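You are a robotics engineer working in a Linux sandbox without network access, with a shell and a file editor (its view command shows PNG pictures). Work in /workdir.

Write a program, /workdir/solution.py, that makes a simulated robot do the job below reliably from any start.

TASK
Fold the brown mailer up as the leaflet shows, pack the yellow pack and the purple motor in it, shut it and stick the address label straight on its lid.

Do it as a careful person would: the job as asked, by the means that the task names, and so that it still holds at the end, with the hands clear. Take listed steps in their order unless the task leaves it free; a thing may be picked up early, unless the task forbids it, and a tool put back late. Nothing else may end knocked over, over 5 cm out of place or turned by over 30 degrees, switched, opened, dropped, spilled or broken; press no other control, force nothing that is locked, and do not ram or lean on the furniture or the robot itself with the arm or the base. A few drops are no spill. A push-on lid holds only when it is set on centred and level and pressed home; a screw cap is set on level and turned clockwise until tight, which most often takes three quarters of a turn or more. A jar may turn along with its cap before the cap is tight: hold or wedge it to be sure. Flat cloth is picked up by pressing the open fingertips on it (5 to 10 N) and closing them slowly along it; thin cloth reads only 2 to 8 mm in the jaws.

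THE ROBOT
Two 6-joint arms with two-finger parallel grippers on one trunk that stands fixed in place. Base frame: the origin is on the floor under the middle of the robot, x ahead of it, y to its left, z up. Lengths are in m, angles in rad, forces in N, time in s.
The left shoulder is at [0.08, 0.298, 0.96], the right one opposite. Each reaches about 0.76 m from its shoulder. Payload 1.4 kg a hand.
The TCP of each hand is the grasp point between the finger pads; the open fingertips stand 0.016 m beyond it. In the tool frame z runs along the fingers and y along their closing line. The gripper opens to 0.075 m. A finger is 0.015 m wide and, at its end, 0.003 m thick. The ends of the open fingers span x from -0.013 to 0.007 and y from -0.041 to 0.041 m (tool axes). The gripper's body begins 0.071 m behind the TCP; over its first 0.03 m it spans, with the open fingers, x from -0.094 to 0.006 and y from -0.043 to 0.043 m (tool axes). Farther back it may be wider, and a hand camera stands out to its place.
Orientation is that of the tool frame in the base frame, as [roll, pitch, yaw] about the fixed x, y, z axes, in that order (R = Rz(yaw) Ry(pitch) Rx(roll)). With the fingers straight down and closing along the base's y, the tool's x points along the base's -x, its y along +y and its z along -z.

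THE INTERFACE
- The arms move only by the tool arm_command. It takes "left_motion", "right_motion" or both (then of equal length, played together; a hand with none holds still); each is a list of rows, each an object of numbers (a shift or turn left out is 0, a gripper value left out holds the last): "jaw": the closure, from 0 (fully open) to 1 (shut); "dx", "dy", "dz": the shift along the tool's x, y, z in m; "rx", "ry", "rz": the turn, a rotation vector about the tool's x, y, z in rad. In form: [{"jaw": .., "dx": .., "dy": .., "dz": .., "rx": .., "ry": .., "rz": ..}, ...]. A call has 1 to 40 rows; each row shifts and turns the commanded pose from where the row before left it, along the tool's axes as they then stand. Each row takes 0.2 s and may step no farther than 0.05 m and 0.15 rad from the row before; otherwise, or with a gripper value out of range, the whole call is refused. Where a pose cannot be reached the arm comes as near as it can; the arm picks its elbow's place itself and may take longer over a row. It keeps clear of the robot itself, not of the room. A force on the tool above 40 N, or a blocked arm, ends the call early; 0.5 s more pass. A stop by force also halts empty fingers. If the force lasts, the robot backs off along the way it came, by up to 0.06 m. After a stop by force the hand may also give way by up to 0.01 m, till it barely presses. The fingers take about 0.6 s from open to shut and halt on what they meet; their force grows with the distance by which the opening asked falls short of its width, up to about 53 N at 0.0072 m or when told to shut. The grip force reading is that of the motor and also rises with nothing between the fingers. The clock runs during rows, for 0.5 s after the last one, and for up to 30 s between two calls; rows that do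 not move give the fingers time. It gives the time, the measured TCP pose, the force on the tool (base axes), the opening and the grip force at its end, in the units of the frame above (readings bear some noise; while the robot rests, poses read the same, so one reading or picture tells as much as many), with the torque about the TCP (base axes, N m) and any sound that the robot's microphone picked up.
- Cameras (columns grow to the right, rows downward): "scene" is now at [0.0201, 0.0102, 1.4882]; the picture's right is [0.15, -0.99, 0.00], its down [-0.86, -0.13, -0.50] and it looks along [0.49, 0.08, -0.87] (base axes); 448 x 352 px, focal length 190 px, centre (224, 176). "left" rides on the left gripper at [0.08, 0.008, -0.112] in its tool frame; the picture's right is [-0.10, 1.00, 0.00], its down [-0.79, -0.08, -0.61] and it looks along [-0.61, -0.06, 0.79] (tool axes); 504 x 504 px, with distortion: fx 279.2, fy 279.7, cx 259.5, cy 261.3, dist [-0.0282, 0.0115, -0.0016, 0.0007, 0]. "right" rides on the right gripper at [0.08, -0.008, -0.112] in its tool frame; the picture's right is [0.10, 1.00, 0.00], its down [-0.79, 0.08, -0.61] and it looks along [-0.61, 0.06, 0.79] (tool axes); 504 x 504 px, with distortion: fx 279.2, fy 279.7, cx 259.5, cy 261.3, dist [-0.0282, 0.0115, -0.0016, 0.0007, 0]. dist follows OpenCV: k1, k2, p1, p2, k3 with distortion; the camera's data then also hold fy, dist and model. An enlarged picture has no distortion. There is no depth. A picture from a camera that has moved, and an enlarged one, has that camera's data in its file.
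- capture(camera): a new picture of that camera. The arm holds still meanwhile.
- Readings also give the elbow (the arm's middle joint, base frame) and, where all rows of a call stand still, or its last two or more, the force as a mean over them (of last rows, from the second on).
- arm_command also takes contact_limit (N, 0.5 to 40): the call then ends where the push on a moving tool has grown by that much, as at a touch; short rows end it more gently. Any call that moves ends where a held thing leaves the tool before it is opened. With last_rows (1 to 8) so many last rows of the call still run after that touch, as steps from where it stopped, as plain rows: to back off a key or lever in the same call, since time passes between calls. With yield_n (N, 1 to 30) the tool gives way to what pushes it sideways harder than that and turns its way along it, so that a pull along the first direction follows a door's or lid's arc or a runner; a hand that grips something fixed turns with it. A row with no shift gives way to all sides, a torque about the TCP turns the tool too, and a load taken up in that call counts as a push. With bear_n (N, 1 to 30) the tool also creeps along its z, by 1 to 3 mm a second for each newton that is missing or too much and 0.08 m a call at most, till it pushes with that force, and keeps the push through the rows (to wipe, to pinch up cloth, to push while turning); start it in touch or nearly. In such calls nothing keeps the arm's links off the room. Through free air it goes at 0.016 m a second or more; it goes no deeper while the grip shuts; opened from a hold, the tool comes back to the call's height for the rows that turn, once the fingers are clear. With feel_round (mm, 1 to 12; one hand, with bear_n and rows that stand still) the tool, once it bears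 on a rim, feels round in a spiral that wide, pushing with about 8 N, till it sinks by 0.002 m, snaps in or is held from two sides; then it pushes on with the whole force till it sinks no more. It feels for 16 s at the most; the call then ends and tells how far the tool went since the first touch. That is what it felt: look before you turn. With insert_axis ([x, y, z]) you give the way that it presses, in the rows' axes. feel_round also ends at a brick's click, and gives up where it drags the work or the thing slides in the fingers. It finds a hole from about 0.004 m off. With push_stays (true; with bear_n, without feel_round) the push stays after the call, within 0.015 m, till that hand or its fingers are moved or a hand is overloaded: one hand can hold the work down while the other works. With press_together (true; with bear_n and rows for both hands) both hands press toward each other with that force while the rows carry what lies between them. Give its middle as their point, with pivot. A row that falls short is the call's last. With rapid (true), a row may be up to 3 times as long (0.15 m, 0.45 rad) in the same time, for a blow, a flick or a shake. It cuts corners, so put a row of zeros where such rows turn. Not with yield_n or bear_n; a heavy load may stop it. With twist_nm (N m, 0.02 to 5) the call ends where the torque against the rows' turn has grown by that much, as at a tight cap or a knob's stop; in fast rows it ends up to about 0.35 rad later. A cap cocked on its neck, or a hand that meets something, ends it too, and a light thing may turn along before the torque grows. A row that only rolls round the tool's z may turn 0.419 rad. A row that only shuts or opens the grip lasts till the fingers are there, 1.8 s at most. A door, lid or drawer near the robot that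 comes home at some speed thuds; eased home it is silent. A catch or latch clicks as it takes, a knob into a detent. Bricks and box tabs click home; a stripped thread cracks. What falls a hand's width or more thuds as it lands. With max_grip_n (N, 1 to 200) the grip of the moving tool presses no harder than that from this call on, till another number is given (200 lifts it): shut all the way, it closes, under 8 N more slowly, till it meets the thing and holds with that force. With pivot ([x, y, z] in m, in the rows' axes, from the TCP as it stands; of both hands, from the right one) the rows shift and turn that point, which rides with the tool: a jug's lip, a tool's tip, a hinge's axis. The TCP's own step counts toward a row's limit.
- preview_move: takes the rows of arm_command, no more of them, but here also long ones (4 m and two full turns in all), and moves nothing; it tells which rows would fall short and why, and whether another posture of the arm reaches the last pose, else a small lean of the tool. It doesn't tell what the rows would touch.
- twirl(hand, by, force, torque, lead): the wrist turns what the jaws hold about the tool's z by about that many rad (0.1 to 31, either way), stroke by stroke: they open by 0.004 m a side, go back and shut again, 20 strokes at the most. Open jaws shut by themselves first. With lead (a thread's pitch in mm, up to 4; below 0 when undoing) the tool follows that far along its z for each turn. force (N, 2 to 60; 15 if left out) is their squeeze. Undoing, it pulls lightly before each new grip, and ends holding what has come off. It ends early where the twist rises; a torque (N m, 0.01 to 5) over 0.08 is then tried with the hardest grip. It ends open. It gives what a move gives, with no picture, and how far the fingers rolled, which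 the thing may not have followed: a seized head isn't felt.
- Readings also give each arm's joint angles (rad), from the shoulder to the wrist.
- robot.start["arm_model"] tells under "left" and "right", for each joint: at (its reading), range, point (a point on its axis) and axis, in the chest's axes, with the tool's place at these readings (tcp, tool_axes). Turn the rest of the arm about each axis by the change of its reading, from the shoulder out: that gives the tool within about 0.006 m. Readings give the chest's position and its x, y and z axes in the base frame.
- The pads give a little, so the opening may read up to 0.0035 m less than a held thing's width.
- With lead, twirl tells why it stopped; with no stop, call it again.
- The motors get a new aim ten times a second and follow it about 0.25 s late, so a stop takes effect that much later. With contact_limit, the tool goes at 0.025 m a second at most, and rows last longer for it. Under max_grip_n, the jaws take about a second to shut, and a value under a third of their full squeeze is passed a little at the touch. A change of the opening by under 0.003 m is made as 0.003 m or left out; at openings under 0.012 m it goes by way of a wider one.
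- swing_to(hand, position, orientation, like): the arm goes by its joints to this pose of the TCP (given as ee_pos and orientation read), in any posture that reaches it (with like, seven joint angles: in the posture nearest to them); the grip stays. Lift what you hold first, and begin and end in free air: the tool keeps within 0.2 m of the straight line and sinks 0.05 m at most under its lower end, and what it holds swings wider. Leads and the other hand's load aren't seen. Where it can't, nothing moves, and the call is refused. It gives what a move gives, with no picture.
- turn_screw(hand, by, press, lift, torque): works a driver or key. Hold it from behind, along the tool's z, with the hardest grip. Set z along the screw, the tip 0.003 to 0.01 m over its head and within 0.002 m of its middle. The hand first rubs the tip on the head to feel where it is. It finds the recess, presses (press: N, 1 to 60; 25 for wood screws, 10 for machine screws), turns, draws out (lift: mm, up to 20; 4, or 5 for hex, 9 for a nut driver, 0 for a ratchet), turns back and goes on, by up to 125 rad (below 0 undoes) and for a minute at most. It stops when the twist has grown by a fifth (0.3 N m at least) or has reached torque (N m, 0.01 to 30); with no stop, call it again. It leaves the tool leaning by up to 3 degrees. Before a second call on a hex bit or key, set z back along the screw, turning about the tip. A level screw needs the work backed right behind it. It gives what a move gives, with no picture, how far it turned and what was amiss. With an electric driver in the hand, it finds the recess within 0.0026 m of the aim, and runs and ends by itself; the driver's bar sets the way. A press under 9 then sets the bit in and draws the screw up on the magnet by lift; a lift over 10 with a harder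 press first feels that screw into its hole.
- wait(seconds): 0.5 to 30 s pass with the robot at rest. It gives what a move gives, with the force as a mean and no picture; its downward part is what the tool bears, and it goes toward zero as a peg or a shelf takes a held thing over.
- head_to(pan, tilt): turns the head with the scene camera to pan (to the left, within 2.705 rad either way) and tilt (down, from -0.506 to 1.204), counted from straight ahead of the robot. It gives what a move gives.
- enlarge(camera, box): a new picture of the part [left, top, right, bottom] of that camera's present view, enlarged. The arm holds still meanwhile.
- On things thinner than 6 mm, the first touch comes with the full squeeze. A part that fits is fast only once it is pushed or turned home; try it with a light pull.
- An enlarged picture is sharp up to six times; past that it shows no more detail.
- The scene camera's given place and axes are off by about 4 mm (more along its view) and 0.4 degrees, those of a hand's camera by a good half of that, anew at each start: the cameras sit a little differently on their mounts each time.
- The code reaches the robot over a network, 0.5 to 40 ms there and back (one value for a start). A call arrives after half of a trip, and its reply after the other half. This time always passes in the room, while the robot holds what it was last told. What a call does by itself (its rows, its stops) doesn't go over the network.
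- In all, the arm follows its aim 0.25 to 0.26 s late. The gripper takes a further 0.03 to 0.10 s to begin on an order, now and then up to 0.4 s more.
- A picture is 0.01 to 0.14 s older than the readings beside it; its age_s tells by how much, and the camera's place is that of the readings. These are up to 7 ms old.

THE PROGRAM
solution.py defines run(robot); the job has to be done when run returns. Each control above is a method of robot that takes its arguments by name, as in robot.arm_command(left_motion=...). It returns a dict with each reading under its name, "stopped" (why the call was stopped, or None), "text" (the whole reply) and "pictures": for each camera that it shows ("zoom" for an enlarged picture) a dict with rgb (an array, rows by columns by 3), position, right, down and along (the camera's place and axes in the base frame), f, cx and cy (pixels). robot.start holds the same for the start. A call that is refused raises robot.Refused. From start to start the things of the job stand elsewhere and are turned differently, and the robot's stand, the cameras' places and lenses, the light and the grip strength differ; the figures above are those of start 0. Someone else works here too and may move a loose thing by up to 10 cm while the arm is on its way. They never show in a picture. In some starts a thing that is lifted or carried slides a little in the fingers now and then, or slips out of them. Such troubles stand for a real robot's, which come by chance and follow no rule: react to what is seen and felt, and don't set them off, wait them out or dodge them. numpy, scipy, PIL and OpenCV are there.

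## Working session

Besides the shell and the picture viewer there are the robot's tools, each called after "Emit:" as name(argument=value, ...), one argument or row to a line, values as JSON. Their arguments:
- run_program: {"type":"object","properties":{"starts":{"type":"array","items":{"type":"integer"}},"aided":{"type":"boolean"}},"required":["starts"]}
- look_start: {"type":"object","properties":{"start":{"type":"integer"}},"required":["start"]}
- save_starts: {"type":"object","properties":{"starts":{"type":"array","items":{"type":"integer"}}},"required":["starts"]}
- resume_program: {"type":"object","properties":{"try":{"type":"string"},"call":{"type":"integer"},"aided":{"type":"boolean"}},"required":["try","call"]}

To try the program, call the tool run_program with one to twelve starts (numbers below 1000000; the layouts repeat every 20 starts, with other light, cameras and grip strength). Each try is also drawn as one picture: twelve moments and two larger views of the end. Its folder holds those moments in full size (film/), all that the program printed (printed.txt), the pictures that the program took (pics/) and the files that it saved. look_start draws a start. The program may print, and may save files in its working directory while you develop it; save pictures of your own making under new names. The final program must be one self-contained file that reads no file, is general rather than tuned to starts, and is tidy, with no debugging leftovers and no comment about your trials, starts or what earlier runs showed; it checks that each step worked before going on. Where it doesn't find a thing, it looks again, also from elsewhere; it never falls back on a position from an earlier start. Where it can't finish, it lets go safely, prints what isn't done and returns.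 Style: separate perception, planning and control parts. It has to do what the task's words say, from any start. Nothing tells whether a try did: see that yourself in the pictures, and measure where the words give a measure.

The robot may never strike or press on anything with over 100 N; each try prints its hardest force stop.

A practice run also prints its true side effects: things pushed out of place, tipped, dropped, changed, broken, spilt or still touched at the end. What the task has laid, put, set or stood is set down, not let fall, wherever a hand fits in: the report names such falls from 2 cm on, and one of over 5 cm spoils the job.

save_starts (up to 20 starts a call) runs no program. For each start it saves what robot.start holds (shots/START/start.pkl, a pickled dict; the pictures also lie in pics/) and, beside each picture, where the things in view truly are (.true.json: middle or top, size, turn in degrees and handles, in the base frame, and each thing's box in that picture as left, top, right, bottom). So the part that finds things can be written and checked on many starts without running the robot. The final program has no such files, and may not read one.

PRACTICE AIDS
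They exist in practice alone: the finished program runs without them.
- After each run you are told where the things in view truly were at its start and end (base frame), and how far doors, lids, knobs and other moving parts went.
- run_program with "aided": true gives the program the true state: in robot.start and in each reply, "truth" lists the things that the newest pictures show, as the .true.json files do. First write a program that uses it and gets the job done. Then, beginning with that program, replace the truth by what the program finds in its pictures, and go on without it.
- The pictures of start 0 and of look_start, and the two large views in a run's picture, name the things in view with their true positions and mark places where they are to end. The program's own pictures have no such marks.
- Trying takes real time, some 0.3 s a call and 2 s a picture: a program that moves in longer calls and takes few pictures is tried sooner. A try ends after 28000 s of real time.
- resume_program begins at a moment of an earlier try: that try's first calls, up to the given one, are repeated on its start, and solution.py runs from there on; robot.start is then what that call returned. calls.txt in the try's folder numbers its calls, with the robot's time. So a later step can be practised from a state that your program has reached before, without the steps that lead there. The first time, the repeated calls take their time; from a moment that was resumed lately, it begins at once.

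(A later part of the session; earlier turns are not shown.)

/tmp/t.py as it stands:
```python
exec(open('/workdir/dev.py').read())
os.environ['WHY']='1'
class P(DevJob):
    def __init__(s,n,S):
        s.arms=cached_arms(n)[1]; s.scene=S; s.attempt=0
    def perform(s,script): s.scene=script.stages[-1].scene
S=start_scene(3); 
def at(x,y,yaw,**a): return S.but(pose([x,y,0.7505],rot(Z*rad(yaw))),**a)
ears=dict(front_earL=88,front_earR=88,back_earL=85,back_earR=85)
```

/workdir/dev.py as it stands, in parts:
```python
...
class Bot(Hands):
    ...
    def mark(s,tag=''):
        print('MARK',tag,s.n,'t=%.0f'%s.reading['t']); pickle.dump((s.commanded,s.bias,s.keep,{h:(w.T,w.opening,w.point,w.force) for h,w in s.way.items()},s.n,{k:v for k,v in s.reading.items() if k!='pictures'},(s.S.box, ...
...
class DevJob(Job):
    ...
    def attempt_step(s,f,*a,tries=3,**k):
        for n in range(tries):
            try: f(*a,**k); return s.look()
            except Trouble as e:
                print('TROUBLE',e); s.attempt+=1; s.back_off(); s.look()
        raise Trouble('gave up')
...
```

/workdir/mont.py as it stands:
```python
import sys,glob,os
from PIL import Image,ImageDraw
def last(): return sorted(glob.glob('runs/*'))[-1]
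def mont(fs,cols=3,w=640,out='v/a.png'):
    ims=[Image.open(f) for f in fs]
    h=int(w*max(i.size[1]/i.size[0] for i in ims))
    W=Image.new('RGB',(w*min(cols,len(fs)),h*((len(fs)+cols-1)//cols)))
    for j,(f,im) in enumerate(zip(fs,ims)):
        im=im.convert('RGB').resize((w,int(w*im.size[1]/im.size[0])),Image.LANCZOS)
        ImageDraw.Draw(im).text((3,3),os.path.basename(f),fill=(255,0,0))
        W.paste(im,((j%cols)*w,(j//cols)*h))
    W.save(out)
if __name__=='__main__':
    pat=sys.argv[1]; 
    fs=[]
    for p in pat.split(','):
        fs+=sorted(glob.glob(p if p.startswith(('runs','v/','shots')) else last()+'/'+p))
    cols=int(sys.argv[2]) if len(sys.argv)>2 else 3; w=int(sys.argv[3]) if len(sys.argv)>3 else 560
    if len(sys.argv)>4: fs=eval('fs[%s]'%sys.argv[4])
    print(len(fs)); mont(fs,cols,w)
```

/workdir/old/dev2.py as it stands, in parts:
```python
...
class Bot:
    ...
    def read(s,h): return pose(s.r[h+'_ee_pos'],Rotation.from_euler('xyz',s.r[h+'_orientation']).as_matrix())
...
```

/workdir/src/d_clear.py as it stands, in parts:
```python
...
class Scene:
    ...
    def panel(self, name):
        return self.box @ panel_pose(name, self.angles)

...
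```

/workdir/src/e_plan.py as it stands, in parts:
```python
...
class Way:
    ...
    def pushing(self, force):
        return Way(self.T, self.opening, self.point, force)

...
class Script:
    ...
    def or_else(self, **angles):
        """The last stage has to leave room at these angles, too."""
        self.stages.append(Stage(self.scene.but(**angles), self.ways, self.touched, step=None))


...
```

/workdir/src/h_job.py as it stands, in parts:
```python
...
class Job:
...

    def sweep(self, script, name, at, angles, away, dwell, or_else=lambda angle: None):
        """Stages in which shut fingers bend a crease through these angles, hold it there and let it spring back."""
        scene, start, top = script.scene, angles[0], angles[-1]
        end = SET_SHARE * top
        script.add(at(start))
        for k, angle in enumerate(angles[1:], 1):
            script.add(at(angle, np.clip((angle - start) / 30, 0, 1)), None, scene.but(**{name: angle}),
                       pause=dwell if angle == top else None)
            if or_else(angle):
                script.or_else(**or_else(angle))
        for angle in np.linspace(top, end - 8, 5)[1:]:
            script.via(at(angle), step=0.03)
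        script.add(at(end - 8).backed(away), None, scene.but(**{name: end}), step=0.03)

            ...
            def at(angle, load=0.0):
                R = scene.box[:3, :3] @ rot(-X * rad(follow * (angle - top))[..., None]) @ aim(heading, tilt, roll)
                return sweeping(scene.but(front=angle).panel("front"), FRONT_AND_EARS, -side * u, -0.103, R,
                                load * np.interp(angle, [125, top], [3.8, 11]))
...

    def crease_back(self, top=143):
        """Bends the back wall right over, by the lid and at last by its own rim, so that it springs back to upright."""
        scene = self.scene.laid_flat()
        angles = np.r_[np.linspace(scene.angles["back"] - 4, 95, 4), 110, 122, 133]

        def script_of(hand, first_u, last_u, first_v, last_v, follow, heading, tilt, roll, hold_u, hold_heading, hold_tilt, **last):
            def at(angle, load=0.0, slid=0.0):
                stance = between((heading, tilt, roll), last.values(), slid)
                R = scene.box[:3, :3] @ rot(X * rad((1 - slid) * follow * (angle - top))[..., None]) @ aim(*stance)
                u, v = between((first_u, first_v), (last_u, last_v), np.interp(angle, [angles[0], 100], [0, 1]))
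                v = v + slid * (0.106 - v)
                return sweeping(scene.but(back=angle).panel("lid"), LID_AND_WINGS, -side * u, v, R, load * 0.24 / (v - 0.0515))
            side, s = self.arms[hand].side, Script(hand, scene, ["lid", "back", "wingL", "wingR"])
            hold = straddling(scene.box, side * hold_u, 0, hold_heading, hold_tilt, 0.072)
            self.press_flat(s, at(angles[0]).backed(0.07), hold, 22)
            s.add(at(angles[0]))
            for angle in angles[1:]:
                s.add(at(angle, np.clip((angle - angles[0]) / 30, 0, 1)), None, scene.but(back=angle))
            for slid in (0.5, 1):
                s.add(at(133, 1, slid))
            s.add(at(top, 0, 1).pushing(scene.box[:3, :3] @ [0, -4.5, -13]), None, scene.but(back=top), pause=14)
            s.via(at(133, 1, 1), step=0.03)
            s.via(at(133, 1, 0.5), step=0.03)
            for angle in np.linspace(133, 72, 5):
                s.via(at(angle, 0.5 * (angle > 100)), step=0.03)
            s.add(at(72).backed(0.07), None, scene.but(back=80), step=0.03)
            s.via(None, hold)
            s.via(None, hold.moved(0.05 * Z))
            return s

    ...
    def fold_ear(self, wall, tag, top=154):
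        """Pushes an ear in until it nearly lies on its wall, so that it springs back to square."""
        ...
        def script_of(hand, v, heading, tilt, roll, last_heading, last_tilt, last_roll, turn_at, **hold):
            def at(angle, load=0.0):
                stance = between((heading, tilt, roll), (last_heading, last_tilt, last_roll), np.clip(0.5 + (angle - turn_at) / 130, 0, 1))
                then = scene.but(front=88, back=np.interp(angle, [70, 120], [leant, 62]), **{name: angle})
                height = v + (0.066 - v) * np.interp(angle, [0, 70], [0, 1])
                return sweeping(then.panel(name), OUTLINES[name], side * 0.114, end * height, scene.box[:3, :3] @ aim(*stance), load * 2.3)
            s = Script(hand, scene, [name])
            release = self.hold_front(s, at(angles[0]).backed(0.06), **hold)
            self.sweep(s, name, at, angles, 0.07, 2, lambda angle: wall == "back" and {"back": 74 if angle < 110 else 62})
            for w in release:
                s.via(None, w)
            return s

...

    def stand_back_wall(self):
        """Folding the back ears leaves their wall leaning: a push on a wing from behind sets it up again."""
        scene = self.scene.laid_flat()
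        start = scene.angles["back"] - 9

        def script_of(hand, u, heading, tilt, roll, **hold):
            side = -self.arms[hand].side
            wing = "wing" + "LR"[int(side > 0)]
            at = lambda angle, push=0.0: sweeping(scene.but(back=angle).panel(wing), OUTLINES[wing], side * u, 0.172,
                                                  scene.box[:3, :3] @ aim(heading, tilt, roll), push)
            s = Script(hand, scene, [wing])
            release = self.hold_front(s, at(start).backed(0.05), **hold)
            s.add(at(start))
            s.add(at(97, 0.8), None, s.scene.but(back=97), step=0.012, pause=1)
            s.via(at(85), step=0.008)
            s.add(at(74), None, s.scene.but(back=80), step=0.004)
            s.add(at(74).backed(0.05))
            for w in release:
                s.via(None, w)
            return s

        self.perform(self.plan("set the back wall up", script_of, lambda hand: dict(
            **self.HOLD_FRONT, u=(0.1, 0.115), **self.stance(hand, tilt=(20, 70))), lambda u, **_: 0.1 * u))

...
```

Emit:
run_program(
  starts=[3,9],
  aided=true,
)

```text
start 3: the program ran to its end; ended at 344 s after 119 calls; force stops 0; side effects: none; picture: runs/059_start3/film.png
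truly, at the start (base frame, m): brown mailer middle [0.415, -0.01, 0.75], turned -90.0 degrees; yellow pack middle [0.58, 0.354, 0.762], turned -41.0 degrees; brown mailer inside top [0.419, -0.01, 0.752], turned -90.0 degrees; purple motor middle [0.569, 0.187, 0.767], turned 68.0 degrees; address label middle [0.418, -0.325, 0.824], turned -90.0 degrees; brown mailer left inner wall middle [0.415, 0.177, 0.75], turned to -0.0 degrees (shut 90.0, open 0.0); brown mailer left wall top middle [0.415, 0.142, 0.75], turned to -0.0 degrees (shut 90.0, open 0.0); brown mailer right front ear middle [0.332, -0.113, 0.75], turned to -0.0 degrees (shut 90.0, open 0.0); brown mailer left front ear middle [0.332, 0.093, 0.75], turned to -0.0 degrees (shut 90.0, open 0.0); brown mailer left outer wall middle [0.415, 0.106, 0.75], turned to -0.0 degrees (shut 90.0, open 0.0); brown mailer right wall top middle [0.415, -0.162, 0.75], turned to -0.0 degrees (shut 90.0, open 0.0); brown mailer right outer wall middle [0.415, -0.126, 0.75], turned to 0.0 degrees (shut 90.0, open 0.0); brown mailer right inner wall middle [0.415, -0.197, 0.75], turned to -0.0 degrees (shut 90.0, open 0.0); brown mailer front wall middle [0.331, -0.01, 0.75], turned to 0.0 degrees (shut 90.0, open 0.0); brown mailer left back ear middle [0.498, 0.093, 0.75], turned to 0.0 degrees (shut 90.0, open 0.0); brown mailer right back ear middle [0.498, -0.113, 0.75], turned to 0.0 degrees (shut 90.0, open 0.0)
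truly, at the end (base frame, m): brown mailer middle [0.404, -0.008, 0.75], turned -92.0 degrees; yellow pack middle [0.58, 0.354, 0.762], turned -41.0 degrees; brown mailer inside top [0.408, -0.009, 0.752], turned -92.0 degrees; purple motor middle [0.569, 0.187, 0.767], turned 68.0 degrees; address label middle [0.418, -0.325, 0.824], turned -90.0 degrees; label feeder middle [0.461, -0.325, 0.786], turned -90.0 degrees; brown mailer right inner wall middle [0.397, -0.195, 0.752], turned to 1.0 degrees (shut 90.0, open 0.0); brown mailer left wall top middle [0.409, 0.12, 0.801], turned to 29.1 degrees (shut 90.0, open 0.0); brown mailer left inner wall middle [0.408, 0.095, 0.822], turned to 70.1 degrees (shut 90.0, open 0.0); brown mailer right wall top middle [0.398, -0.16, 0.751], turned to 0.9 degrees (shut 90.0, open 0.0); brown mailer left outer wall middle [0.408, 0.097, 0.774], turned to 46.4 degrees (shut 90.0, open 0.0); brown mailer left front ear middle [0.375, 0.074, 0.784], turned to 87.5 degrees (shut 90.0, open 0.0); brown mailer right outer wall middle [0.4, -0.124, 0.751], turned to 0.1 degrees (shut 90.0, open 0.0); brown mailer right front ear middle [0.369, -0.087, 0.784], turned to 90.4 degrees (shut 90.0, open 0.0); brown mailer right lid wing middle [0.494, -0.107, 0.857], turned to 7.2 degrees (shut 90.0, open 0.0); brown mailer left back ear middle [0.454, 0.08, 0.787], turned to 64.1 degrees (shut 90.0, open 0.0)
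truly, parts that move: brown mailer left inner wall turns from 90 (shut) to 0 (open) degrees: -0 at the start, -0 to 121.7 on the way, 70.1 at the end; brown mailer left wall top turns from 90 (shut) to 0 (open) degrees: -0 at the start, -0.5 to 60.6 on the way, 29.1 at the end; brown mailer right front ear turns from 90 (shut) to 0 (open) degrees: -0 at the start, -14.2 to 162.4 on the way, 90.4 at the end; brown mailer left front ear turns from 90 (shut) to 0 (open) degrees: -0 at the start, -14.2 to 159.4 on the way, 87.5 at the end; brown mailer left outer wall turns from 90 (shut) to 0 (open) degrees: -0 at the start, -0 to 90.4 on the way, 46.4 at the end; brown mailer right wall top turns from 90 (shut) to 0 (open) degrees: -0 at the start, -0 to 1.6 on the way, 0.9 at the end; brown mailer right outer wall turns from 90 (shut) to 0 (open) degrees: 0 at the start, 0 to 4.2 on the way, 0.1 at the end; brown mailer right inner wall turns from 90 (shut) to 0 (open) degrees: -0 at the start, -0 to 1 on the way, 1 at the end
3 back=49 beL=89 front=88 feL=89 innerL=8 outerL=90 topL=9 | 411 -11 -93.0 t0 l err[2, -1, -3] F[-1, 2, 0] r err[0, -1, 0] F[1, 0, 14]
13 o71/3 back=49 beL=91 front=88 feL=90 innerL=14 outerL=90 topL=30 | 411 -11 -93.0 t0 l err[-1, -2, -4] F[-4, -2, 2] r err[0, -1, 0] F[0, -1, 13]
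14 o71/3 back=50 beL=94 front=88 feL=90 innerL=15 outerL=90 topL=57 | 411 -11 -93.0 t0 l err[-3, -2, -6] F[-1, 0, 3] r err[0, -1, 0] F[0, -1, 14]
15 o71/3 back=50 beL=95 front=88 feL=90 innerL=34 outerL=90 topL=61 | 411 -11 -93.0 t0 l err[-4, -2, -6] F[-1, 0, 1] r err[0, -1, 0] F[1, -1, 13]
16 o49/3 back=50 beL=90 front=88 feL=89 innerL=73 outerL=88 topL=53 | 411 -11 -93.0 t0 l err[1, -2, -2] F[-1, -2, 2] r err[0, -1, 0] F[1, 0, 14]
17 o46/3 back=50 beL=87 front=88 feL=89 innerL=85 outerL=86 topL=50 | 411 -11 -93.0 t0 l err[4, -1, 2] F[-1, -2, 2] r err[0, -1, 0] F[0, 0, 16]
TEXT ['stopped in row 2 (left hand): the held thing left the tool; the commanded pose is now the measured one']
18 o35/3 back=51 beL=88 front=88 feL=89 innerL=106 outerL=88 topL=40 | 412 -11 -93.0 t0 l err[4, 2, 9] F[-1, -2, 7] r err[0, 0, 1] F[-1, 2, 13]
TEXT ['stopped in row 1 (left hand): the held thing left the tool; the commanded pose is now the measured one']
19 o30/3 back=51 beL=88 front=87 feL=89 innerL=111 outerL=89 topL=38 | 414 -11 -93.0 t0 l err[6, 3, 14] F[-3, -4, 10] r err[2, 1, 0] F[-2, 1, 13]
20 o25/3 back=51 beL=89 front=87 feL=89 innerL=116 outerL=89 topL=40 | 414 -11 -93.0 t0 l err[6, 3, 18] F[-5, -7, 15] r err[1, 1, 0] F[-1, 1, 12]
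21 o18/3 back=52 beL=89 front=87 feL=90 innerL=121 outerL=90 topL=45 | 414 -11 -93.0 t0 l err[7, 4, 21] F[-5, -8, 18] r err[1, 1, 0] F[0, 2, 11]
22 o14/3 back=53 beL=90 front=87 feL=90 innerL=121 outerL=90 topL=51 | 414 -11 -93.0 t0 l err[4, 4, 20] F[-5, -7, 13] r err[1, 1, 0] F[0, 2, 14]
23 o28/3 back=53 beL=89 front=87 feL=89 innerL=112 outerL=89 topL=42 | 415 -12 -93.0 t0 l err[9, 5, 20] F[-2, -6, 11] r err[1, 1, 0] F[0, 1, 13]
TEXT ['stopped in row 4 (left hand): the held thing left the tool; the commanded pose is now the measured one']
24 o25/3 back=57 beL=88 front=91 feL=89 innerL=99 outerL=87 topL=38 | 403 -3 -91.0 t3 l err[0, 4, 2] F[0, 2, 0] r err[-3, -7, 1] F[-1, -1, 14]
28 o25/30 back=58 beL=85 front=86 feL=88 innerL=93 outerL=83 topL=36 | 404 -9 -91.0 t0 l err[0, 3, 1] F[-1, 1, 2] r err[3, -2, -3] F[-1, 3, 0]
look t=344 back=64 beL=64 beR=87 front=85 feL=88 feR=90 innerL=70 lid=6 outerL=46 topL=29 wingL=-8 wingR=7 | 404 -8 -92.0 t0
MARK  119 t=344
[]

start 9: the program crashed; ended at 8 s after 3 calls; force stops 0; side effects: none; picture: runs/059_start9/film.png
truly, at the start (base frame, m): brown mailer middle [0.363, 0.134, 0.75], turned -89.0 degrees; yellow pack middle [0.534, 0.344, 0.762], turned -34.0 degrees; brown mailer inside top [0.367, 0.134, 0.752], turned -89.0 degrees; purple motor middle [0.433, 0.469, 0.767], turned 104.0 degrees; address label middle [0.368, -0.181, 0.824], turned -89.0 degrees; brown mailer right front ear middle [0.281, 0.03, 0.75], turned to -0.0 degrees (shut 90.0, open 0.0); brown mailer right outer wall middle [0.364, 0.018, 0.75], turned to 0.0 degrees (shut 90.0, open 0.0); brown mailer front wall middle [0.279, 0.133, 0.75], turned to 0.0 degrees (shut 90.0, open 0.0); brown mailer right wall top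 middle [0.364, -0.018, 0.75], turned to -0.0 degrees (shut 90.0, open 0.0); brown mailer right inner wall middle [0.364, -0.053, 0.75], turned to -0.0 degrees (shut 90.0, open 0.0); brown mailer left front ear middle [0.279, 0.235, 0.75], turned to -0.0 degrees (shut 90.0, open 0.0); brown mailer left wall top middle [0.361, 0.285, 0.75], turned to -0.0 degrees (shut 90.0, open 0.0); brown mailer left outer wall middle [0.362, 0.25, 0.75], turned to -0.0 degrees (shut 90.0, open 0.0); brown mailer left inner wall middle [0.361, 0.32, 0.75], turned to -0.0 degrees (shut 90.0, open 0.0); brown mailer right back ear middle [0.446, 0.032, 0.75], turned to 0.0 degrees (shut 90.0, open 0.0); parcel board middle [0.438, 0.134, 0.744], turned -89.0 degrees
truly, at the end (base frame, m): brown mailer middle [0.363, 0.134, 0.75], turned -89.0 degrees; yellow pack middle [0.534, 0.344, 0.762], turned -34.0 degrees; brown mailer inside top [0.367, 0.134, 0.752], turned -89.0 degrees; purple motor middle [0.433, 0.469, 0.767], turned 104.0 degrees; address label middle [0.368, -0.181, 0.824], turned -89.0 degrees; brown mailer front wall middle [0.279, 0.133, 0.75], turned to 0.0 degrees (shut 90.0, open 0.0); brown mailer left front ear middle [0.279, 0.235, 0.75], turned to -0.0 degrees (shut 90.0, open 0.0); brown mailer left outer wall middle [0.362, 0.25, 0.75], turned to -0.0 degrees (shut 90.0, open 0.0); brown mailer left wall top middle [0.361, 0.285, 0.75], turned to -0.0 degrees (shut 90.0, open 0.0); brown mailer right front ear middle [0.281, 0.03, 0.75], turned to -0.0 degrees (shut 90.0, open 0.0); parcel board middle [0.438, 0.134, 0.744], turned -89.0 degrees; brown mailer back wall middle [0.447, 0.134, 0.75], turned to -0.0 degrees (shut 90.0, open 0.0); brown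 mailer left inner wall middle [0.361, 0.32, 0.75], turned to -0.0 degrees (shut 90.0, open 0.0); brown mailer left back ear middle [0.444, 0.237, 0.75], turned to 0.0 degrees (shut 90.0, open 0.0); brown mailer right outer wall middle [0.364, 0.018, 0.75], turned to 0.0 degrees (shut 90.0, open 0.0); brown mailer right wall top middle [0.364, -0.018, 0.75], turned to -0.0 degrees (shut 90.0, open 0.0)
truly, parts that move: brown mailer right front ear turns from 90 (shut) to 0 (open) degrees: -0 at the start, -0 to -0 on the way, -0 at the end; brown mailer right outer wall turns from 90 (shut) to 0 (open) degrees: 0 at the start, 0 to 0 on the way, 0 at the end; brown mailer front wall turns from 90 (shut) to 0 (open) degrees: 0 at the start, 0 to 0 on the way, 0 at the end; brown mailer right wall top turns from 90 (shut) to 0 (open) degrees: -0 at the start, -0 to -0 on the way, -0 at the end; brown mailer right inner wall turns from 90 (shut) to 0 (open) degrees: -0 at the start, -0 to -0 on the way, -0 at the end; brown mailer left front ear turns from 90 (shut) to 0 (open) degrees: -0 at the start, -0 to -0 on the way, -0 at the end; brown mailer left wall top turns from 90 (shut) to 0 (open) degrees: -0 at the start, -0 to -0 on the way, -0 at the end; brown mailer left outer wall turns from 90 (shut) to 0 (open) degrees: -0 at the start, -0 to -0 on the way, -0 at the end
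 far as the arm can: row 9 (row 9: the arm would meet the other arm; short by 0.018 m and 0.122 rad)']
TROUBLE a pose is out of reach
TEXT ['left hand out of reach, approached as far as the arm can: row 1 (row 1: the arm would meet the other arm; short by 0.019 m and 0.0 rad)']
Traceback (most recent call last):
  File "<string>", line 94, in attempt_step
  File "/workdir/src/h_job.py", line 134, in raise_front
    self.perform(self.plan("raise the front wall", script_of, lambda hand: dict(
    ~~~~~~~~~~~~^^^^^^^^^^^^^^^^^^^^^^^^^^^^^^^^^^^^^^^^^^^^^^^^^^^^^^^^^^^^^^^^
  File "/workdir/src/h_job.py", line 19, in perform
    self.hands.travel(script.stages[0].ways, self.scene)
    ~~~~~~~~~~~~~~~~~^^^^^^^^^^^^^^^^^^^^^^^^^^^^^^^^^^^
  File "/workdir/src/f_ctrl.py", line 162, in travel
    self._play(aims, carrying=load is not None)
    ~~~~~~~~~~^^^^^^^^^^^^^^^^^^^^^^^^^^^^^^^^^
  File "/workdir/src/f_ctrl.py", line 77, in _play
    raise Trouble(stop)
<run_path>.Trouble: a pose is out of reach

During handling of the above exception, another exception occurred:

Traceback (most recent call last):
  File "solution.py", line 6, in run
    j.attempt_step(j.raise_front); j.attempt_step(j.crease_front); j.b.mark()
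    ~~~~~~~~~~~~~~^^^^^^^^^^^^^^^
  File "<string>", line 96, in attempt_step
  File "<string>", line 100, in back_off
  File "/workdir/src/f_ctrl.py", line 94, in follow
    self._play(aims, **options)
    ~~~~~~~~~~^^^^^^^^^^^^^^^^^
  File "/workdir/src/f_ctrl.py", line 77, in _play
    raise Trouble(stop)
<run_path>.Trouble: a pose is out of reach
```

```bash
cd /workdir && head -50 runs/059_start3/printed.txt | cut -c1-190 | grep -v "^plan"
```

```text
2 o24/60 back=-0 front=-0 lid=0 | 415 -10 -90.0 t0 l err[-1, 0, 1] F[0, 0, 3] r err[3, -1, -1] F[1, -2, 18]
4 o24/60 back=-0 front=-0 lid=0 | 415 -10 -90.0 t0 l err[-1, 2, 1] F[0, -6, 4] r err[1, -2, -1] F[0, 5, 16]
10 o24/60 back=4 front=0 lid=0 | 415 -10 -90.0 t4 l err[5, 22, 0] F[-1, 0, 0] r err[1, -2, -1] F[1, 2, 17]
TROUBLE the edge slipped off the finger
look t=21 back=4 | 415 -10 -90.0 t4
2 o24/59 back=0 front=-0 lid=0 | 414 -10 -90.0 t0 l err[0, 2, 1] F[1, 1, 2] r err[1, -3, -1] F[0, 0, 16]
4 o24/59 back=0 front=-0 lid=0 | 414 -10 -90.0 t0 l err[-1, 1, 1] F[0, -6, 4] r err[-1, -4, 0] F[0, 1, 17]
10 o24/59 back=31 front=7 lid=1 | 422 -10 -90.0 t32 l err[-2, -2, -3] F[-1, -6, 2] r err[-1, -4, 0] F[0, 2, 17]
15 o50/59 back=10 front=1 lid=0 | 415 -10 -90.0 t10 l err[-1, -2, 0] F[-1, -2, 0] r err[1, -3, 0] F[0, -2, 16]
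17 o2/59 back=16 front=38 lid=0 | 417 -10 -90.0 t16 l err[-1, 2, 2] F[-2, -1, 1] r err[1, -3, 0] F[1, -1, 16]
20 o2/59 back=80 front=15 lid=2 | 459 -10 -90.0 t82 l err[-3, 0, 0] F[-2, -5, -2] r err[1, -3, 0] F[1, -1, 17]
24 o2/60 back=54 front=22 lid=0 | 437 -10 -90.0 t55 l err[-1, 0, -1] F[0, 2, 0] r err[1, -1, -5] F[0, 3, 0]
28 o2/60 back=38 front=91 lid=0 | 413 -11 -90.0 t0 l err[-1, -2, -1] F[0, -1, 2] r err[1, -1, -4] F[0, 0, 0]
31 o50/60 back=38 front=49 lid=0 | 415 -10 -91.0 t0 l err[1, 2, -2] F[0, 0, -2] r err[1, -1, -4] F[-1, 1, 0]
look t=66 back=38 front=49 | 415 -10 -91.0 t0
3 o0/39 back=38 front=49 lid=0 | 415 -11 -91.0 t0 l err[0, -2, 0] F[0, -1, 1] r err[-1, -3, -1] F[1, 0, 17]
10 o0/39 back=38 front=142 lid=0 | 416 -10 -91.0 t0 l err[-1, -2, -1] F[1, -5, 7] r err[-2, -2, -2] F[0, 0, 19]
17 o0/39 back=38 front=84 lid=0 | 416 -10 -91.0 t0 l err[1, 1, -1] F[1, 0, 0] r err[-1, -3, -1] F[-2, 4, 0]
look t=105 back=38 front=84 | 416 -10 -91.0 t0
MARK  30 t=105
3 o72/0 back=38 front=84 lid=0 | 416 -10 -91.0 t0 l err[-2, -4, -1] F[2, 2, 21] r err[1, -1, 1] F[-1, -2, 0]
13 o72/0 back=151 front=54 lid=13 | 415 -10 -91.0 t0 l err[-1, -4, -1] F[1, 0, 22] r err[0, -30, -1] F[-2, 2, 10]
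23 o72/0 back=91 front=68 lid=8 | 415 -11 -91.0 t0 l err[-1, 0, -3] F[0, 0, -2] r err[-3, -2, -2] F[0, 0, 0]
look t=152 back=91 beL=-19 beR=-19 front=68 lid=8 wingL=-10 wingR=7 | 415 -11 -91.0 t0
MARK  37 t=152
1 o0/30 back=91 front=68 | 415 -11 -91.0 t0 l err[-1, 1, 0] F[0, 0, -1] r err[1, -1, -1] F[1, -2, 1]
2 o0/2 back=90 front=67 | 415 -10 -91.0 t0 l err[-1, 1, 0] F[0, 0, 1] r err[2, -1, -1] F[0, 0, 0]
3 o0/2 back=90 front=87 | 414 -11 -91.0 t0 l err[-1, 1, 0] F[0, -1, 0] r err[1, -1, 0] F[3, -1, 12]
10 o0/2 back=90 front=88 | 414 -11 -91.0 t0 l err[0, -4, 1] F[-1, 1, 0] r err[1, -1, 0] F[1, -1, 14]
19 o0/30 back=90 front=70 | 415 -11 -92.0 t0 l err[1, -2, -4] F[1, 1, -1] r err[-2, -1, 0] F[-2, 1, -2]
look t=182 back=90 beL=-19 beR=-19 front=70 feL=89 lid=7 wingL=-10 wingR=7 | 415 -11 -92.0 t0
1 o0/30 back=90 front=70 | 415 -11 -92.0 t0 l err[1, 2, -1] F[0, -1, 0] r err[1, -2, -1] F[1, -1, 1]
2 o0/3 back=89 front=70 | 415 -10 -92.0 t0 l err[1, 2, -1] F[-1, -1, 1] r err[-1, 0, 1] F[1, -1, 0]
3 o0/3 back=89 front=87 | 415 -10 -92.0 t0 l err[1, 2, -1] F[0, -1, 0] r err[-1, 0, 1] F[0, -1, 13]
15 o0/3 back=91 front=88 | 416 -14 -93.0 t0 l err[-21, 22, 4] F[-6, 0, 1] r err[1, 0, 1] F[1, 0, 15]
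25 o0/30 back=90 front=74 | 414 -11 -92.0 t0 l err[2, 0, -2] F[0, 0, 0] r err[-1, 0, 0] F[-1, 0, -1]
look t=211 back=90 beL=31 beR=-19 front=74 feL=89 lid=6 wingL=-12 wingR=7 | 414 -11 -92.0 t0
1 o30/0 back=90 front=74 | 414 -11 -92.0 t0 l err[-1, 0, 0] F[-1, -2, 0] r err[0, 1, -1] F[1, 0, 0]
2 o2/0 back=90 front=74 | 414 -11 -92.0 t0 l err[-1, 0, 0] F[-1, -1, 0] r err[0, 1, -1] F[0, 0, 1]
3 o2/0 back=90 front=88 | 414 -11 -92.0 t0 l err[1, -1, 0] F[0, 0, 9] r err[0, 1, -1] F[0, -1, 1]
10 o2/0 back=89 front=88 | 414 -11 -92.0 t0 l err[0, -1, 0] F[0, 0, 12] r err[0, -7, -1] F[1, 0, 0]
19 o30/0 back=89 front=79 | 413 -11 -92.0 t0 l err[1, 0, -1] F[2, 0, 0] r err[-1, -2, -3] F[0, 0, -1]
look t=236 back=89 beL=31 beR=-18 front=79 feL=89 feR=91 lid=6 wingL=-12 wingR=7 | 413 -11 -92.0 t0
```

```bash
cd /workdir && sed -n 51,72p runs/059_start3/printed.txt | cut -c1-190; grep "^plan fold the back" runs/059_start3/printed.txt | cut -c1-260; python3 mont.py 'runs/059_start3/film/*.png' 4 448
```

```text
plan fold the back_earR right hold_u=0.0299 hold_skew=-31.5 hold_flip=0.409 heading=171 tilt=41.9 roll=-71.2 last_heading=134 last_tilt=41.6 last_roll=-174 turn_at=56.6 v=0.084 room 0 cost 7
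1 o30/0 back=89 front=79 | 413 -11 -92.0 t0 l err[-1, -1, 1] F[-2, -2, 1] r err[0, -1, -1] F[0, 0, 0]
2 o3/0 back=88 front=78 | 413 -11 -92.0 t0 l err[-2, -1, 0] F[-1, 0, 0] r err[0, -1, -1] F[1, 0, 0]
3 o3/0 back=88 front=88 | 413 -11 -92.0 t0 l err[-2, 0, 1] F[-1, -1, 13] r err[0, -1, -1] F[1, -1, 1]
15 o3/0 back=70 front=88 | 413 -10 -92.0 t0 l err[-3, -1, 0] F[-1, 0, 14] r err[0, 3, 3] F[1, -1, 1]
25 o30/0 back=70 front=81 | 413 -10 -92.0 t0 l err[0, 0, 0] F[2, 1, -1] r err[0, 2, -1] F[0, 1, 0]
look t=267 back=70 beL=31 beR=88 front=81 feL=89 feR=91 lid=7 wingL=-12 wingR=7 | 413 -10 -92.0 t0
MARK  77 t=267
plan set the back wall up left hold_u=0.0416 hold_skew=40.2 hold_flip=-0.509 u=0.1 heading=6.83 tilt=51.6 roll=-142 room 16 cost 10 4.4s
1 o0/30 back=70 front=81 | 413 -10 -92.0 t0 l err[-3, 1, 3] F[0, 0, 0] r err[1, -1, 0] F[2, -2, 2]
2 o0/2 back=70 front=80 | 413 -10 -92.0 t0 l err[-3, 1, 3] F[0, -1, 0] r err[1, 0, 0] F[0, 0, 0]
3 o0/2 back=70 front=88 | 412 -10 -92.0 t0 l err[-3, 1, 3] F[0, -2, 0] r err[1, 0, -1] F[1, -2, 12]
5 o0/2 back=93 front=90 | 412 -11 -92.0 t2 l err[-1, -2, -4] F[0, 1, -1] r err[1, 0, -1] F[1, -1, 15]
12 o0/30 back=91 front=82 | 413 -10 -93.0 t0 l err[1, -1, -6] F[-1, 0, -1] r err[-1, -1, -2] F[-2, 1, 0]
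look t=294 back=91 beL=31 beR=88 front=82 feL=89 feR=91 lid=8 wingL=-8 wingR=7 | 413 -10 -93.0 t0
MARK  87 t=294
plan roll the side wall left v=0.0045 lean=39.4 first_lean=11 first_across=54.9 across=40 hold_u=0.0463 hold_skew=34.3 hold_flip=-0.354 room 2 cost 27 8.3s
1 o12/30 back=91 beL=31 front=82 feL=89 innerL=0 outerL=0 topL=0 | 413 -10 -93.0 t0 l err[0, 1, -2] F[-1, 0, 0] r err[2, -2, 0] F[1, -3, 1]
2 o12/3 back=90 beL=31 front=82 feL=89 innerL=0 outerL=0 topL=0 | 412 -10 -93.0 t0 l err[1, 1, -2] F[0, -1, 1] r err[1, -1, 0] F[1, 0, 1]
3 o12/3 back=90 beL=31 front=88 feL=89 innerL=0 outerL=0 topL=0 | 412 -10 -93.0 t0 l err[1, 1, -2] F[1, -1, 0] r err[1, -1, 0] F[1, -1, 12]
5 o12/3 back=89 beL=31 front=84 feL=89 innerL=0 outerL=0 topL=0 | 410 -12 -93.0 t9 l err[0, 2, 0] F[0, 0, 1] r err[2, -1, -4] F[0, 2, 0]
6 o12/3 back=89 beL=31 front=84 feL=89 innerL=0 outerL=1 topL=0 | 410 -12 -93.0 t9 l err[-2, 1, -3] F[-1, 1, -1] r err[2, -2, -5] F[-1, 0, 0]
plan fold the back wall right first_u=0.0713 last_u=0.039 first_v=0.188 last_v=0.199 follow=0.183 hold_u=0.156 heading=147 tilt=61.2 roll=-117 hold_heading=5.76 hold_tilt=43.3 last_heading=220 last_tilt=2.3 last_roll=-123 room 16 cost 39 7.5s
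plan fold the back_earL left hold_u=0.0371 hold_skew=29.5 hold_flip=-0.508 heading=23.7 tilt=51.7 roll=-73.8 last_heading=35.8 last_tilt=44.7 last_roll=-4.22 turn_at=92.2 v=0.085 room 6 cost 21 5.6s
plan fold the back_earR right hold_u=0.0299 hold_skew=-31.5 hold_flip=0.409 heading=171 tilt=41.9 roll=-71.2 last_heading=134 last_tilt=41.6 last_roll=-174 turn_at=56.6 v=0.084 room 0 cost 75 6.4s
12
```

View /workdir/v/a.png

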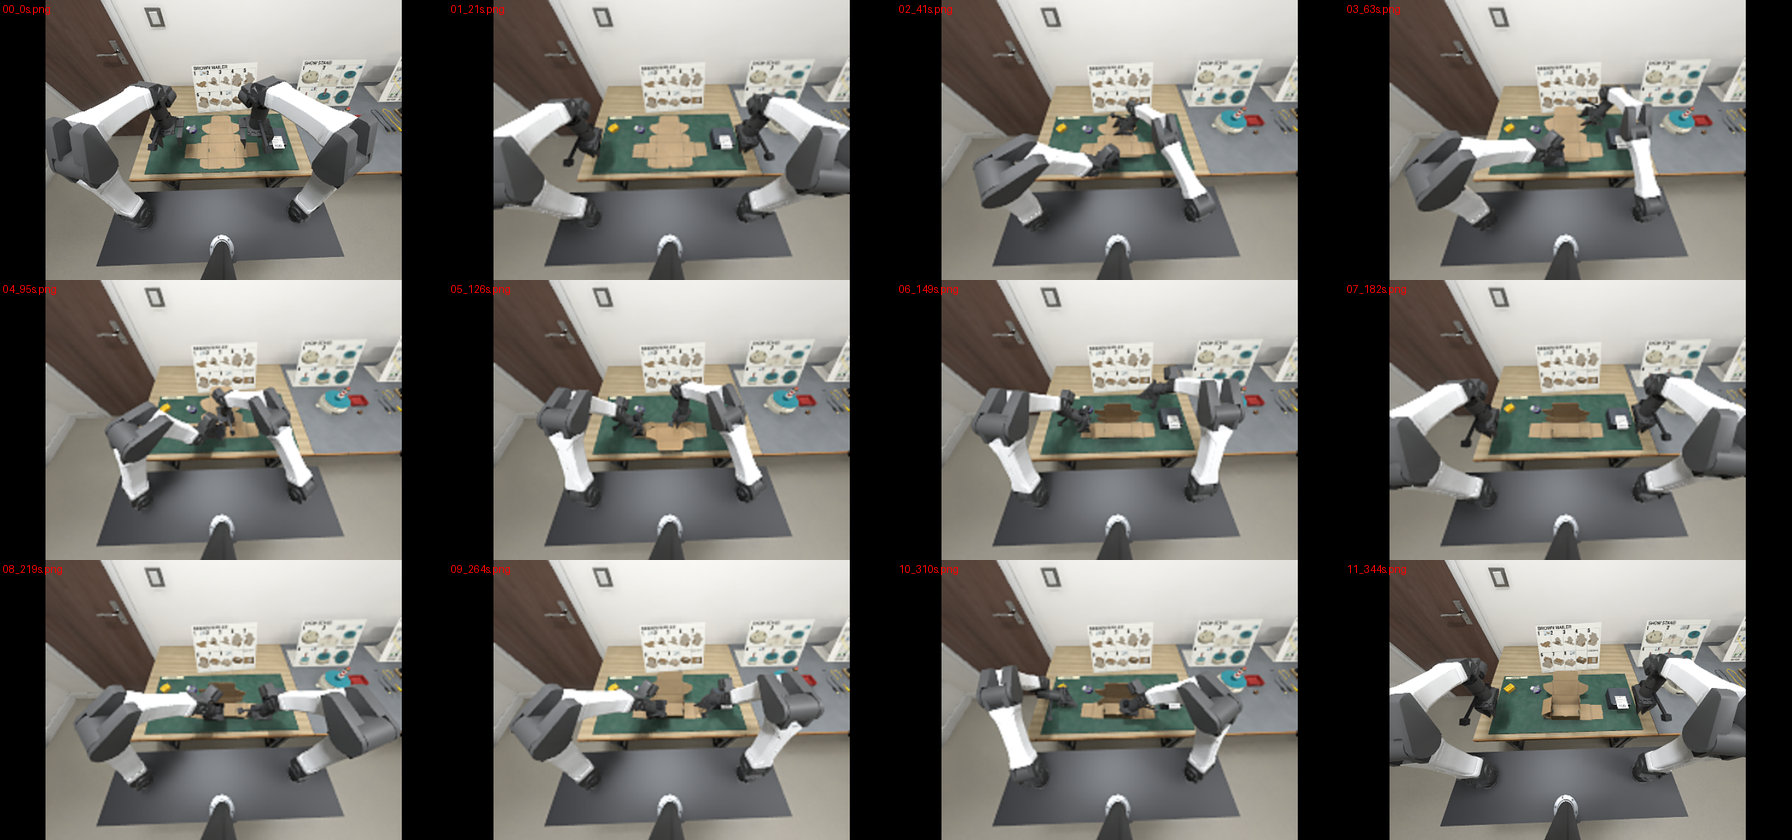

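```bash
cd /workdir
python3 - <<'E'
s=open('src/h_job.py').read()
s=s.replace('''            if or_else(angle):
                script.or_else(**or_else(angle))''','''            for angles_then in or_else(angle):
                script.or_else(**angles_then)''').replace("or_else=lambda angle: None","or_else=lambda angle: ()")
s=s.replace('''back=np.interp(angle, [70, 120], [leant, 62]), **{name: angle})''','''back=np.interp(angle, [90, 140], [leant, 72]), **{name: angle})''')
s=s.replace('''lambda angle: wall == "back" and {"back": 74 if angle < 110 else 62})''','''lambda angle: [{"back": 88 if angle < 140 else 80}, {"back": 64}][:2 * (wall == "back")])''')
s=s.replace("s.add(at(97, 0.8), None, s.scene.but(back=97), step=0.012, pause=1)\n            s.via(at(85), step=0.008)\n            s.add(at(74), None, s.scene.but(back=80), step=0.004)",
"s.add(at(upright, 0.5), None, s.scene.but(back=upright), step=0.008, pause=1)\n            s.add(at(74), step=0.006)").replace("def stand_back_wall(self):","def stand_back_wall(self, upright=87):")
open('src/h_job.py','w').write(s)
E
cat > /tmp/t1.py <<'E'
exec(open('/tmp/t.py').read())
del os.environ['WHY']
for x,y,yaw in ((0.415,-0.01,-92),(0.45,0.03,-90)):
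  for first in (dict(),dict(front_earL=88,front_earR=88)):
    for t in 'LR':
        j=P(3,at(x,y,yaw,back=87,front=85,**first))
        try: j.fold_ear('back',t)
        except Trouble: pass
  j=P(3,at(x,y,yaw,back=70,front=85,back_earL=88,back_earR=88)); j.fold_ear('front','L')
  j=P(3,at(x,y,yaw,back=70,front=85,back_earL=88,back_earR=88)); j.fold_ear('front','R')
E
python3 /tmp/t1.py | cut -c1-250
```

```text
plan fold the back_earL left hold_u=0.0416 hold_skew=23.4 hold_flip=-0.995 heading=8.18 tilt=35.2 roll=-4.48 last_heading=37.6 last_tilt=41.8 last_roll=-4.13 turn_at=92.7 v=0.0846 room 9 cost 15 8.5s
plan fold the back_earR right hold_u=0.0284 hold_skew=-45 hold_flip=0.485 heading=136 tilt=56 roll=-96.9 last_heading=120 last_tilt=25.7 last_roll=12.2 turn_at=91.1 v=0.0767 room 5 cost 49 7.7s
plan fold the back_earL left hold_u=0.0499 hold_skew=19.7 hold_flip=-0.33 heading=7.61 tilt=33.6 roll=-5.39 last_heading=25.2 last_tilt=42.4 last_roll=-4.13 turn_at=62.4 v=0.085 room 1 cost 40 8.3s
plan fold the back_earR right hold_u=0.0442 hold_skew=-38 hold_flip=0.821 heading=142 tilt=56 roll=-78.8 last_heading=133 last_tilt=26 last_roll=-174 turn_at=70.1 v=0.0847 room -0 cost 57 7.9s
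plan fold the front_earL left hold_u=0.033 hold_skew=27.1 hold_flip=-0.635 heading=11 tilt=37.4 roll=-73.8 last_heading=47 last_tilt=15.5 last_roll=-91.2 turn_at=86.1 v=0.0677 room 14 cost 5 4.0s
plan fold the front_earR right hold_u=0.0348 hold_skew=-24.1 hold_flip=0.878 heading=169 tilt=11.5 roll=-174 last_heading=200 last_tilt=39.7 last_roll=-173 turn_at=82.5 v=0.066 room 15 cost 5 4.1s
plan fold the back_earL left hold_u=0.0459 hold_skew=31.3 hold_flip=-0.867 heading=34.2 tilt=55.6 roll=-82.6 last_heading=77.2 last_tilt=45.4 last_roll=-86.4 turn_at=86.8 v=0.0831 room 12 cost 10 8.1s
plan fold the back_earR right hold_u=0.0507 hold_skew=-25.3 hold_flip=1 heading=152 tilt=55.6 roll=-93.3 last_heading=103 last_tilt=48 last_roll=-91.4 turn_at=98 v=0.066 room 13 cost 8 8.2s
plan fold the back_earL left hold_u=0.0466 hold_skew=15 hold_flip=-0.923 heading=37.2 tilt=45 roll=-46 last_heading=28.2 last_tilt=48 last_roll=-27.7 turn_at=59.3 v=0.0831 room 2 cost 36 9.0s
plan fold the back_earR right hold_u=0.0408 hold_skew=-23.6 hold_flip=0.721 heading=147 tilt=34 roll=-166 last_heading=153 last_tilt=48 last_roll=-152 turn_at=61.3 v=0.0845 room 2 cost 35 8.7s
plan fold the front_earL left hold_u=0.038 hold_skew=32.6 hold_flip=-0.665 heading=-4.61 tilt=25.7 roll=-186 last_heading=-11.1 last_tilt=20.8 last_roll=-187 turn_at=68.5 v=0.066 room 17 cost 4 4.0s
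plan fold the front_earR right hold_u=0.0528 hold_skew=-23.2 hold_flip=0.673 heading=188 tilt=29.4 roll=2.18 last_heading=190 last_tilt=25.2 last_roll=8.21 turn_at=81.3 v=0.0671 room 17 cost 4 4.0s
```

```bash
cd /workdir && python3 - <<'E'
s=open('src/h_job.py').read()
s=s.replace('''            for slid in (0.5, 1):
                s.add(at(133, 1, slid))
            s.add(at(top, 0, 1).pushing(scene.box[:3, :3] @ [0, -4.5, -13]), None, scene.but(back=top), pause=14)
''','''            for slid in (0.5, 1):
                w = at(131, 0.9, slid)
                s.add(w.pushing(w.force - 0.45 * np.linalg.norm(w.force, axis=-1)[..., None] * s.scene.panel("back")[:3, 1]))
            s.add(at(top, 0, 1).pushing(scene.box[:3, :3] @ [0, -4.5, -13.5]), None, scene.but(back=top), pause=14)
''').replace("def crease_back(self, top=143)","def crease_back(self, top=147)")
open('src/h_job.py','w').write(s)
E
cat > solution.py <<'E'
exec(open('/workdir/dev.py').read())
def run(robot):
    j=DevJob(robot,3); j.probe=None
    j.watch='back front lid back_ear*'; j.slow=True
    j.attempt_step(j.crease_back); j.b.mark()
    j.watch='back front lid ear*'
    for w,t in (('back','L'),('back','R'),('front','L'),('front','R')): j.slow=w=='back'; j.attempt_step(j.fold_ear,w,t)
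    j.b.mark(); j.attempt_step(j.stand_back_wall); j.b.mark()
    j.slow=True; j.watch='back front front_earL back_earL outerL topL innerL'
    j.attempt_step(j.roll_side,'L',tries=1); j.b.mark(); print(j.b.sounds)
E
python3 dry.py 3 runs/059_start3/mark_3_105*.pkl | cut -c1-250
```

```text
Traceback (most recent call last):
  File "/workdir/dry.py", line 29, in <module>
    m=Mock(int(sys.argv[1]),os.path.abspath(sys.argv[2]) if len(sys.argv)>2 else None); os.makedirs('/tmp/dry',exist_ok=True); os.chdir('/tmp/dry'); os.environ['DRY']='1'
  File "/workdir/dry.py", line 8, in __init__
    if mark: m=pickle.load(open(mark,'rb')); s.start=dict(m[5],pictures=s.start['pictures']); s.T=dict(m[0])
                           ~~~~^^^^^^^^^^^
FileNotFoundError: [Errno 2] No such file or directory: '/workdir/runs/059_start3/mark_3_105*.pkl'
```

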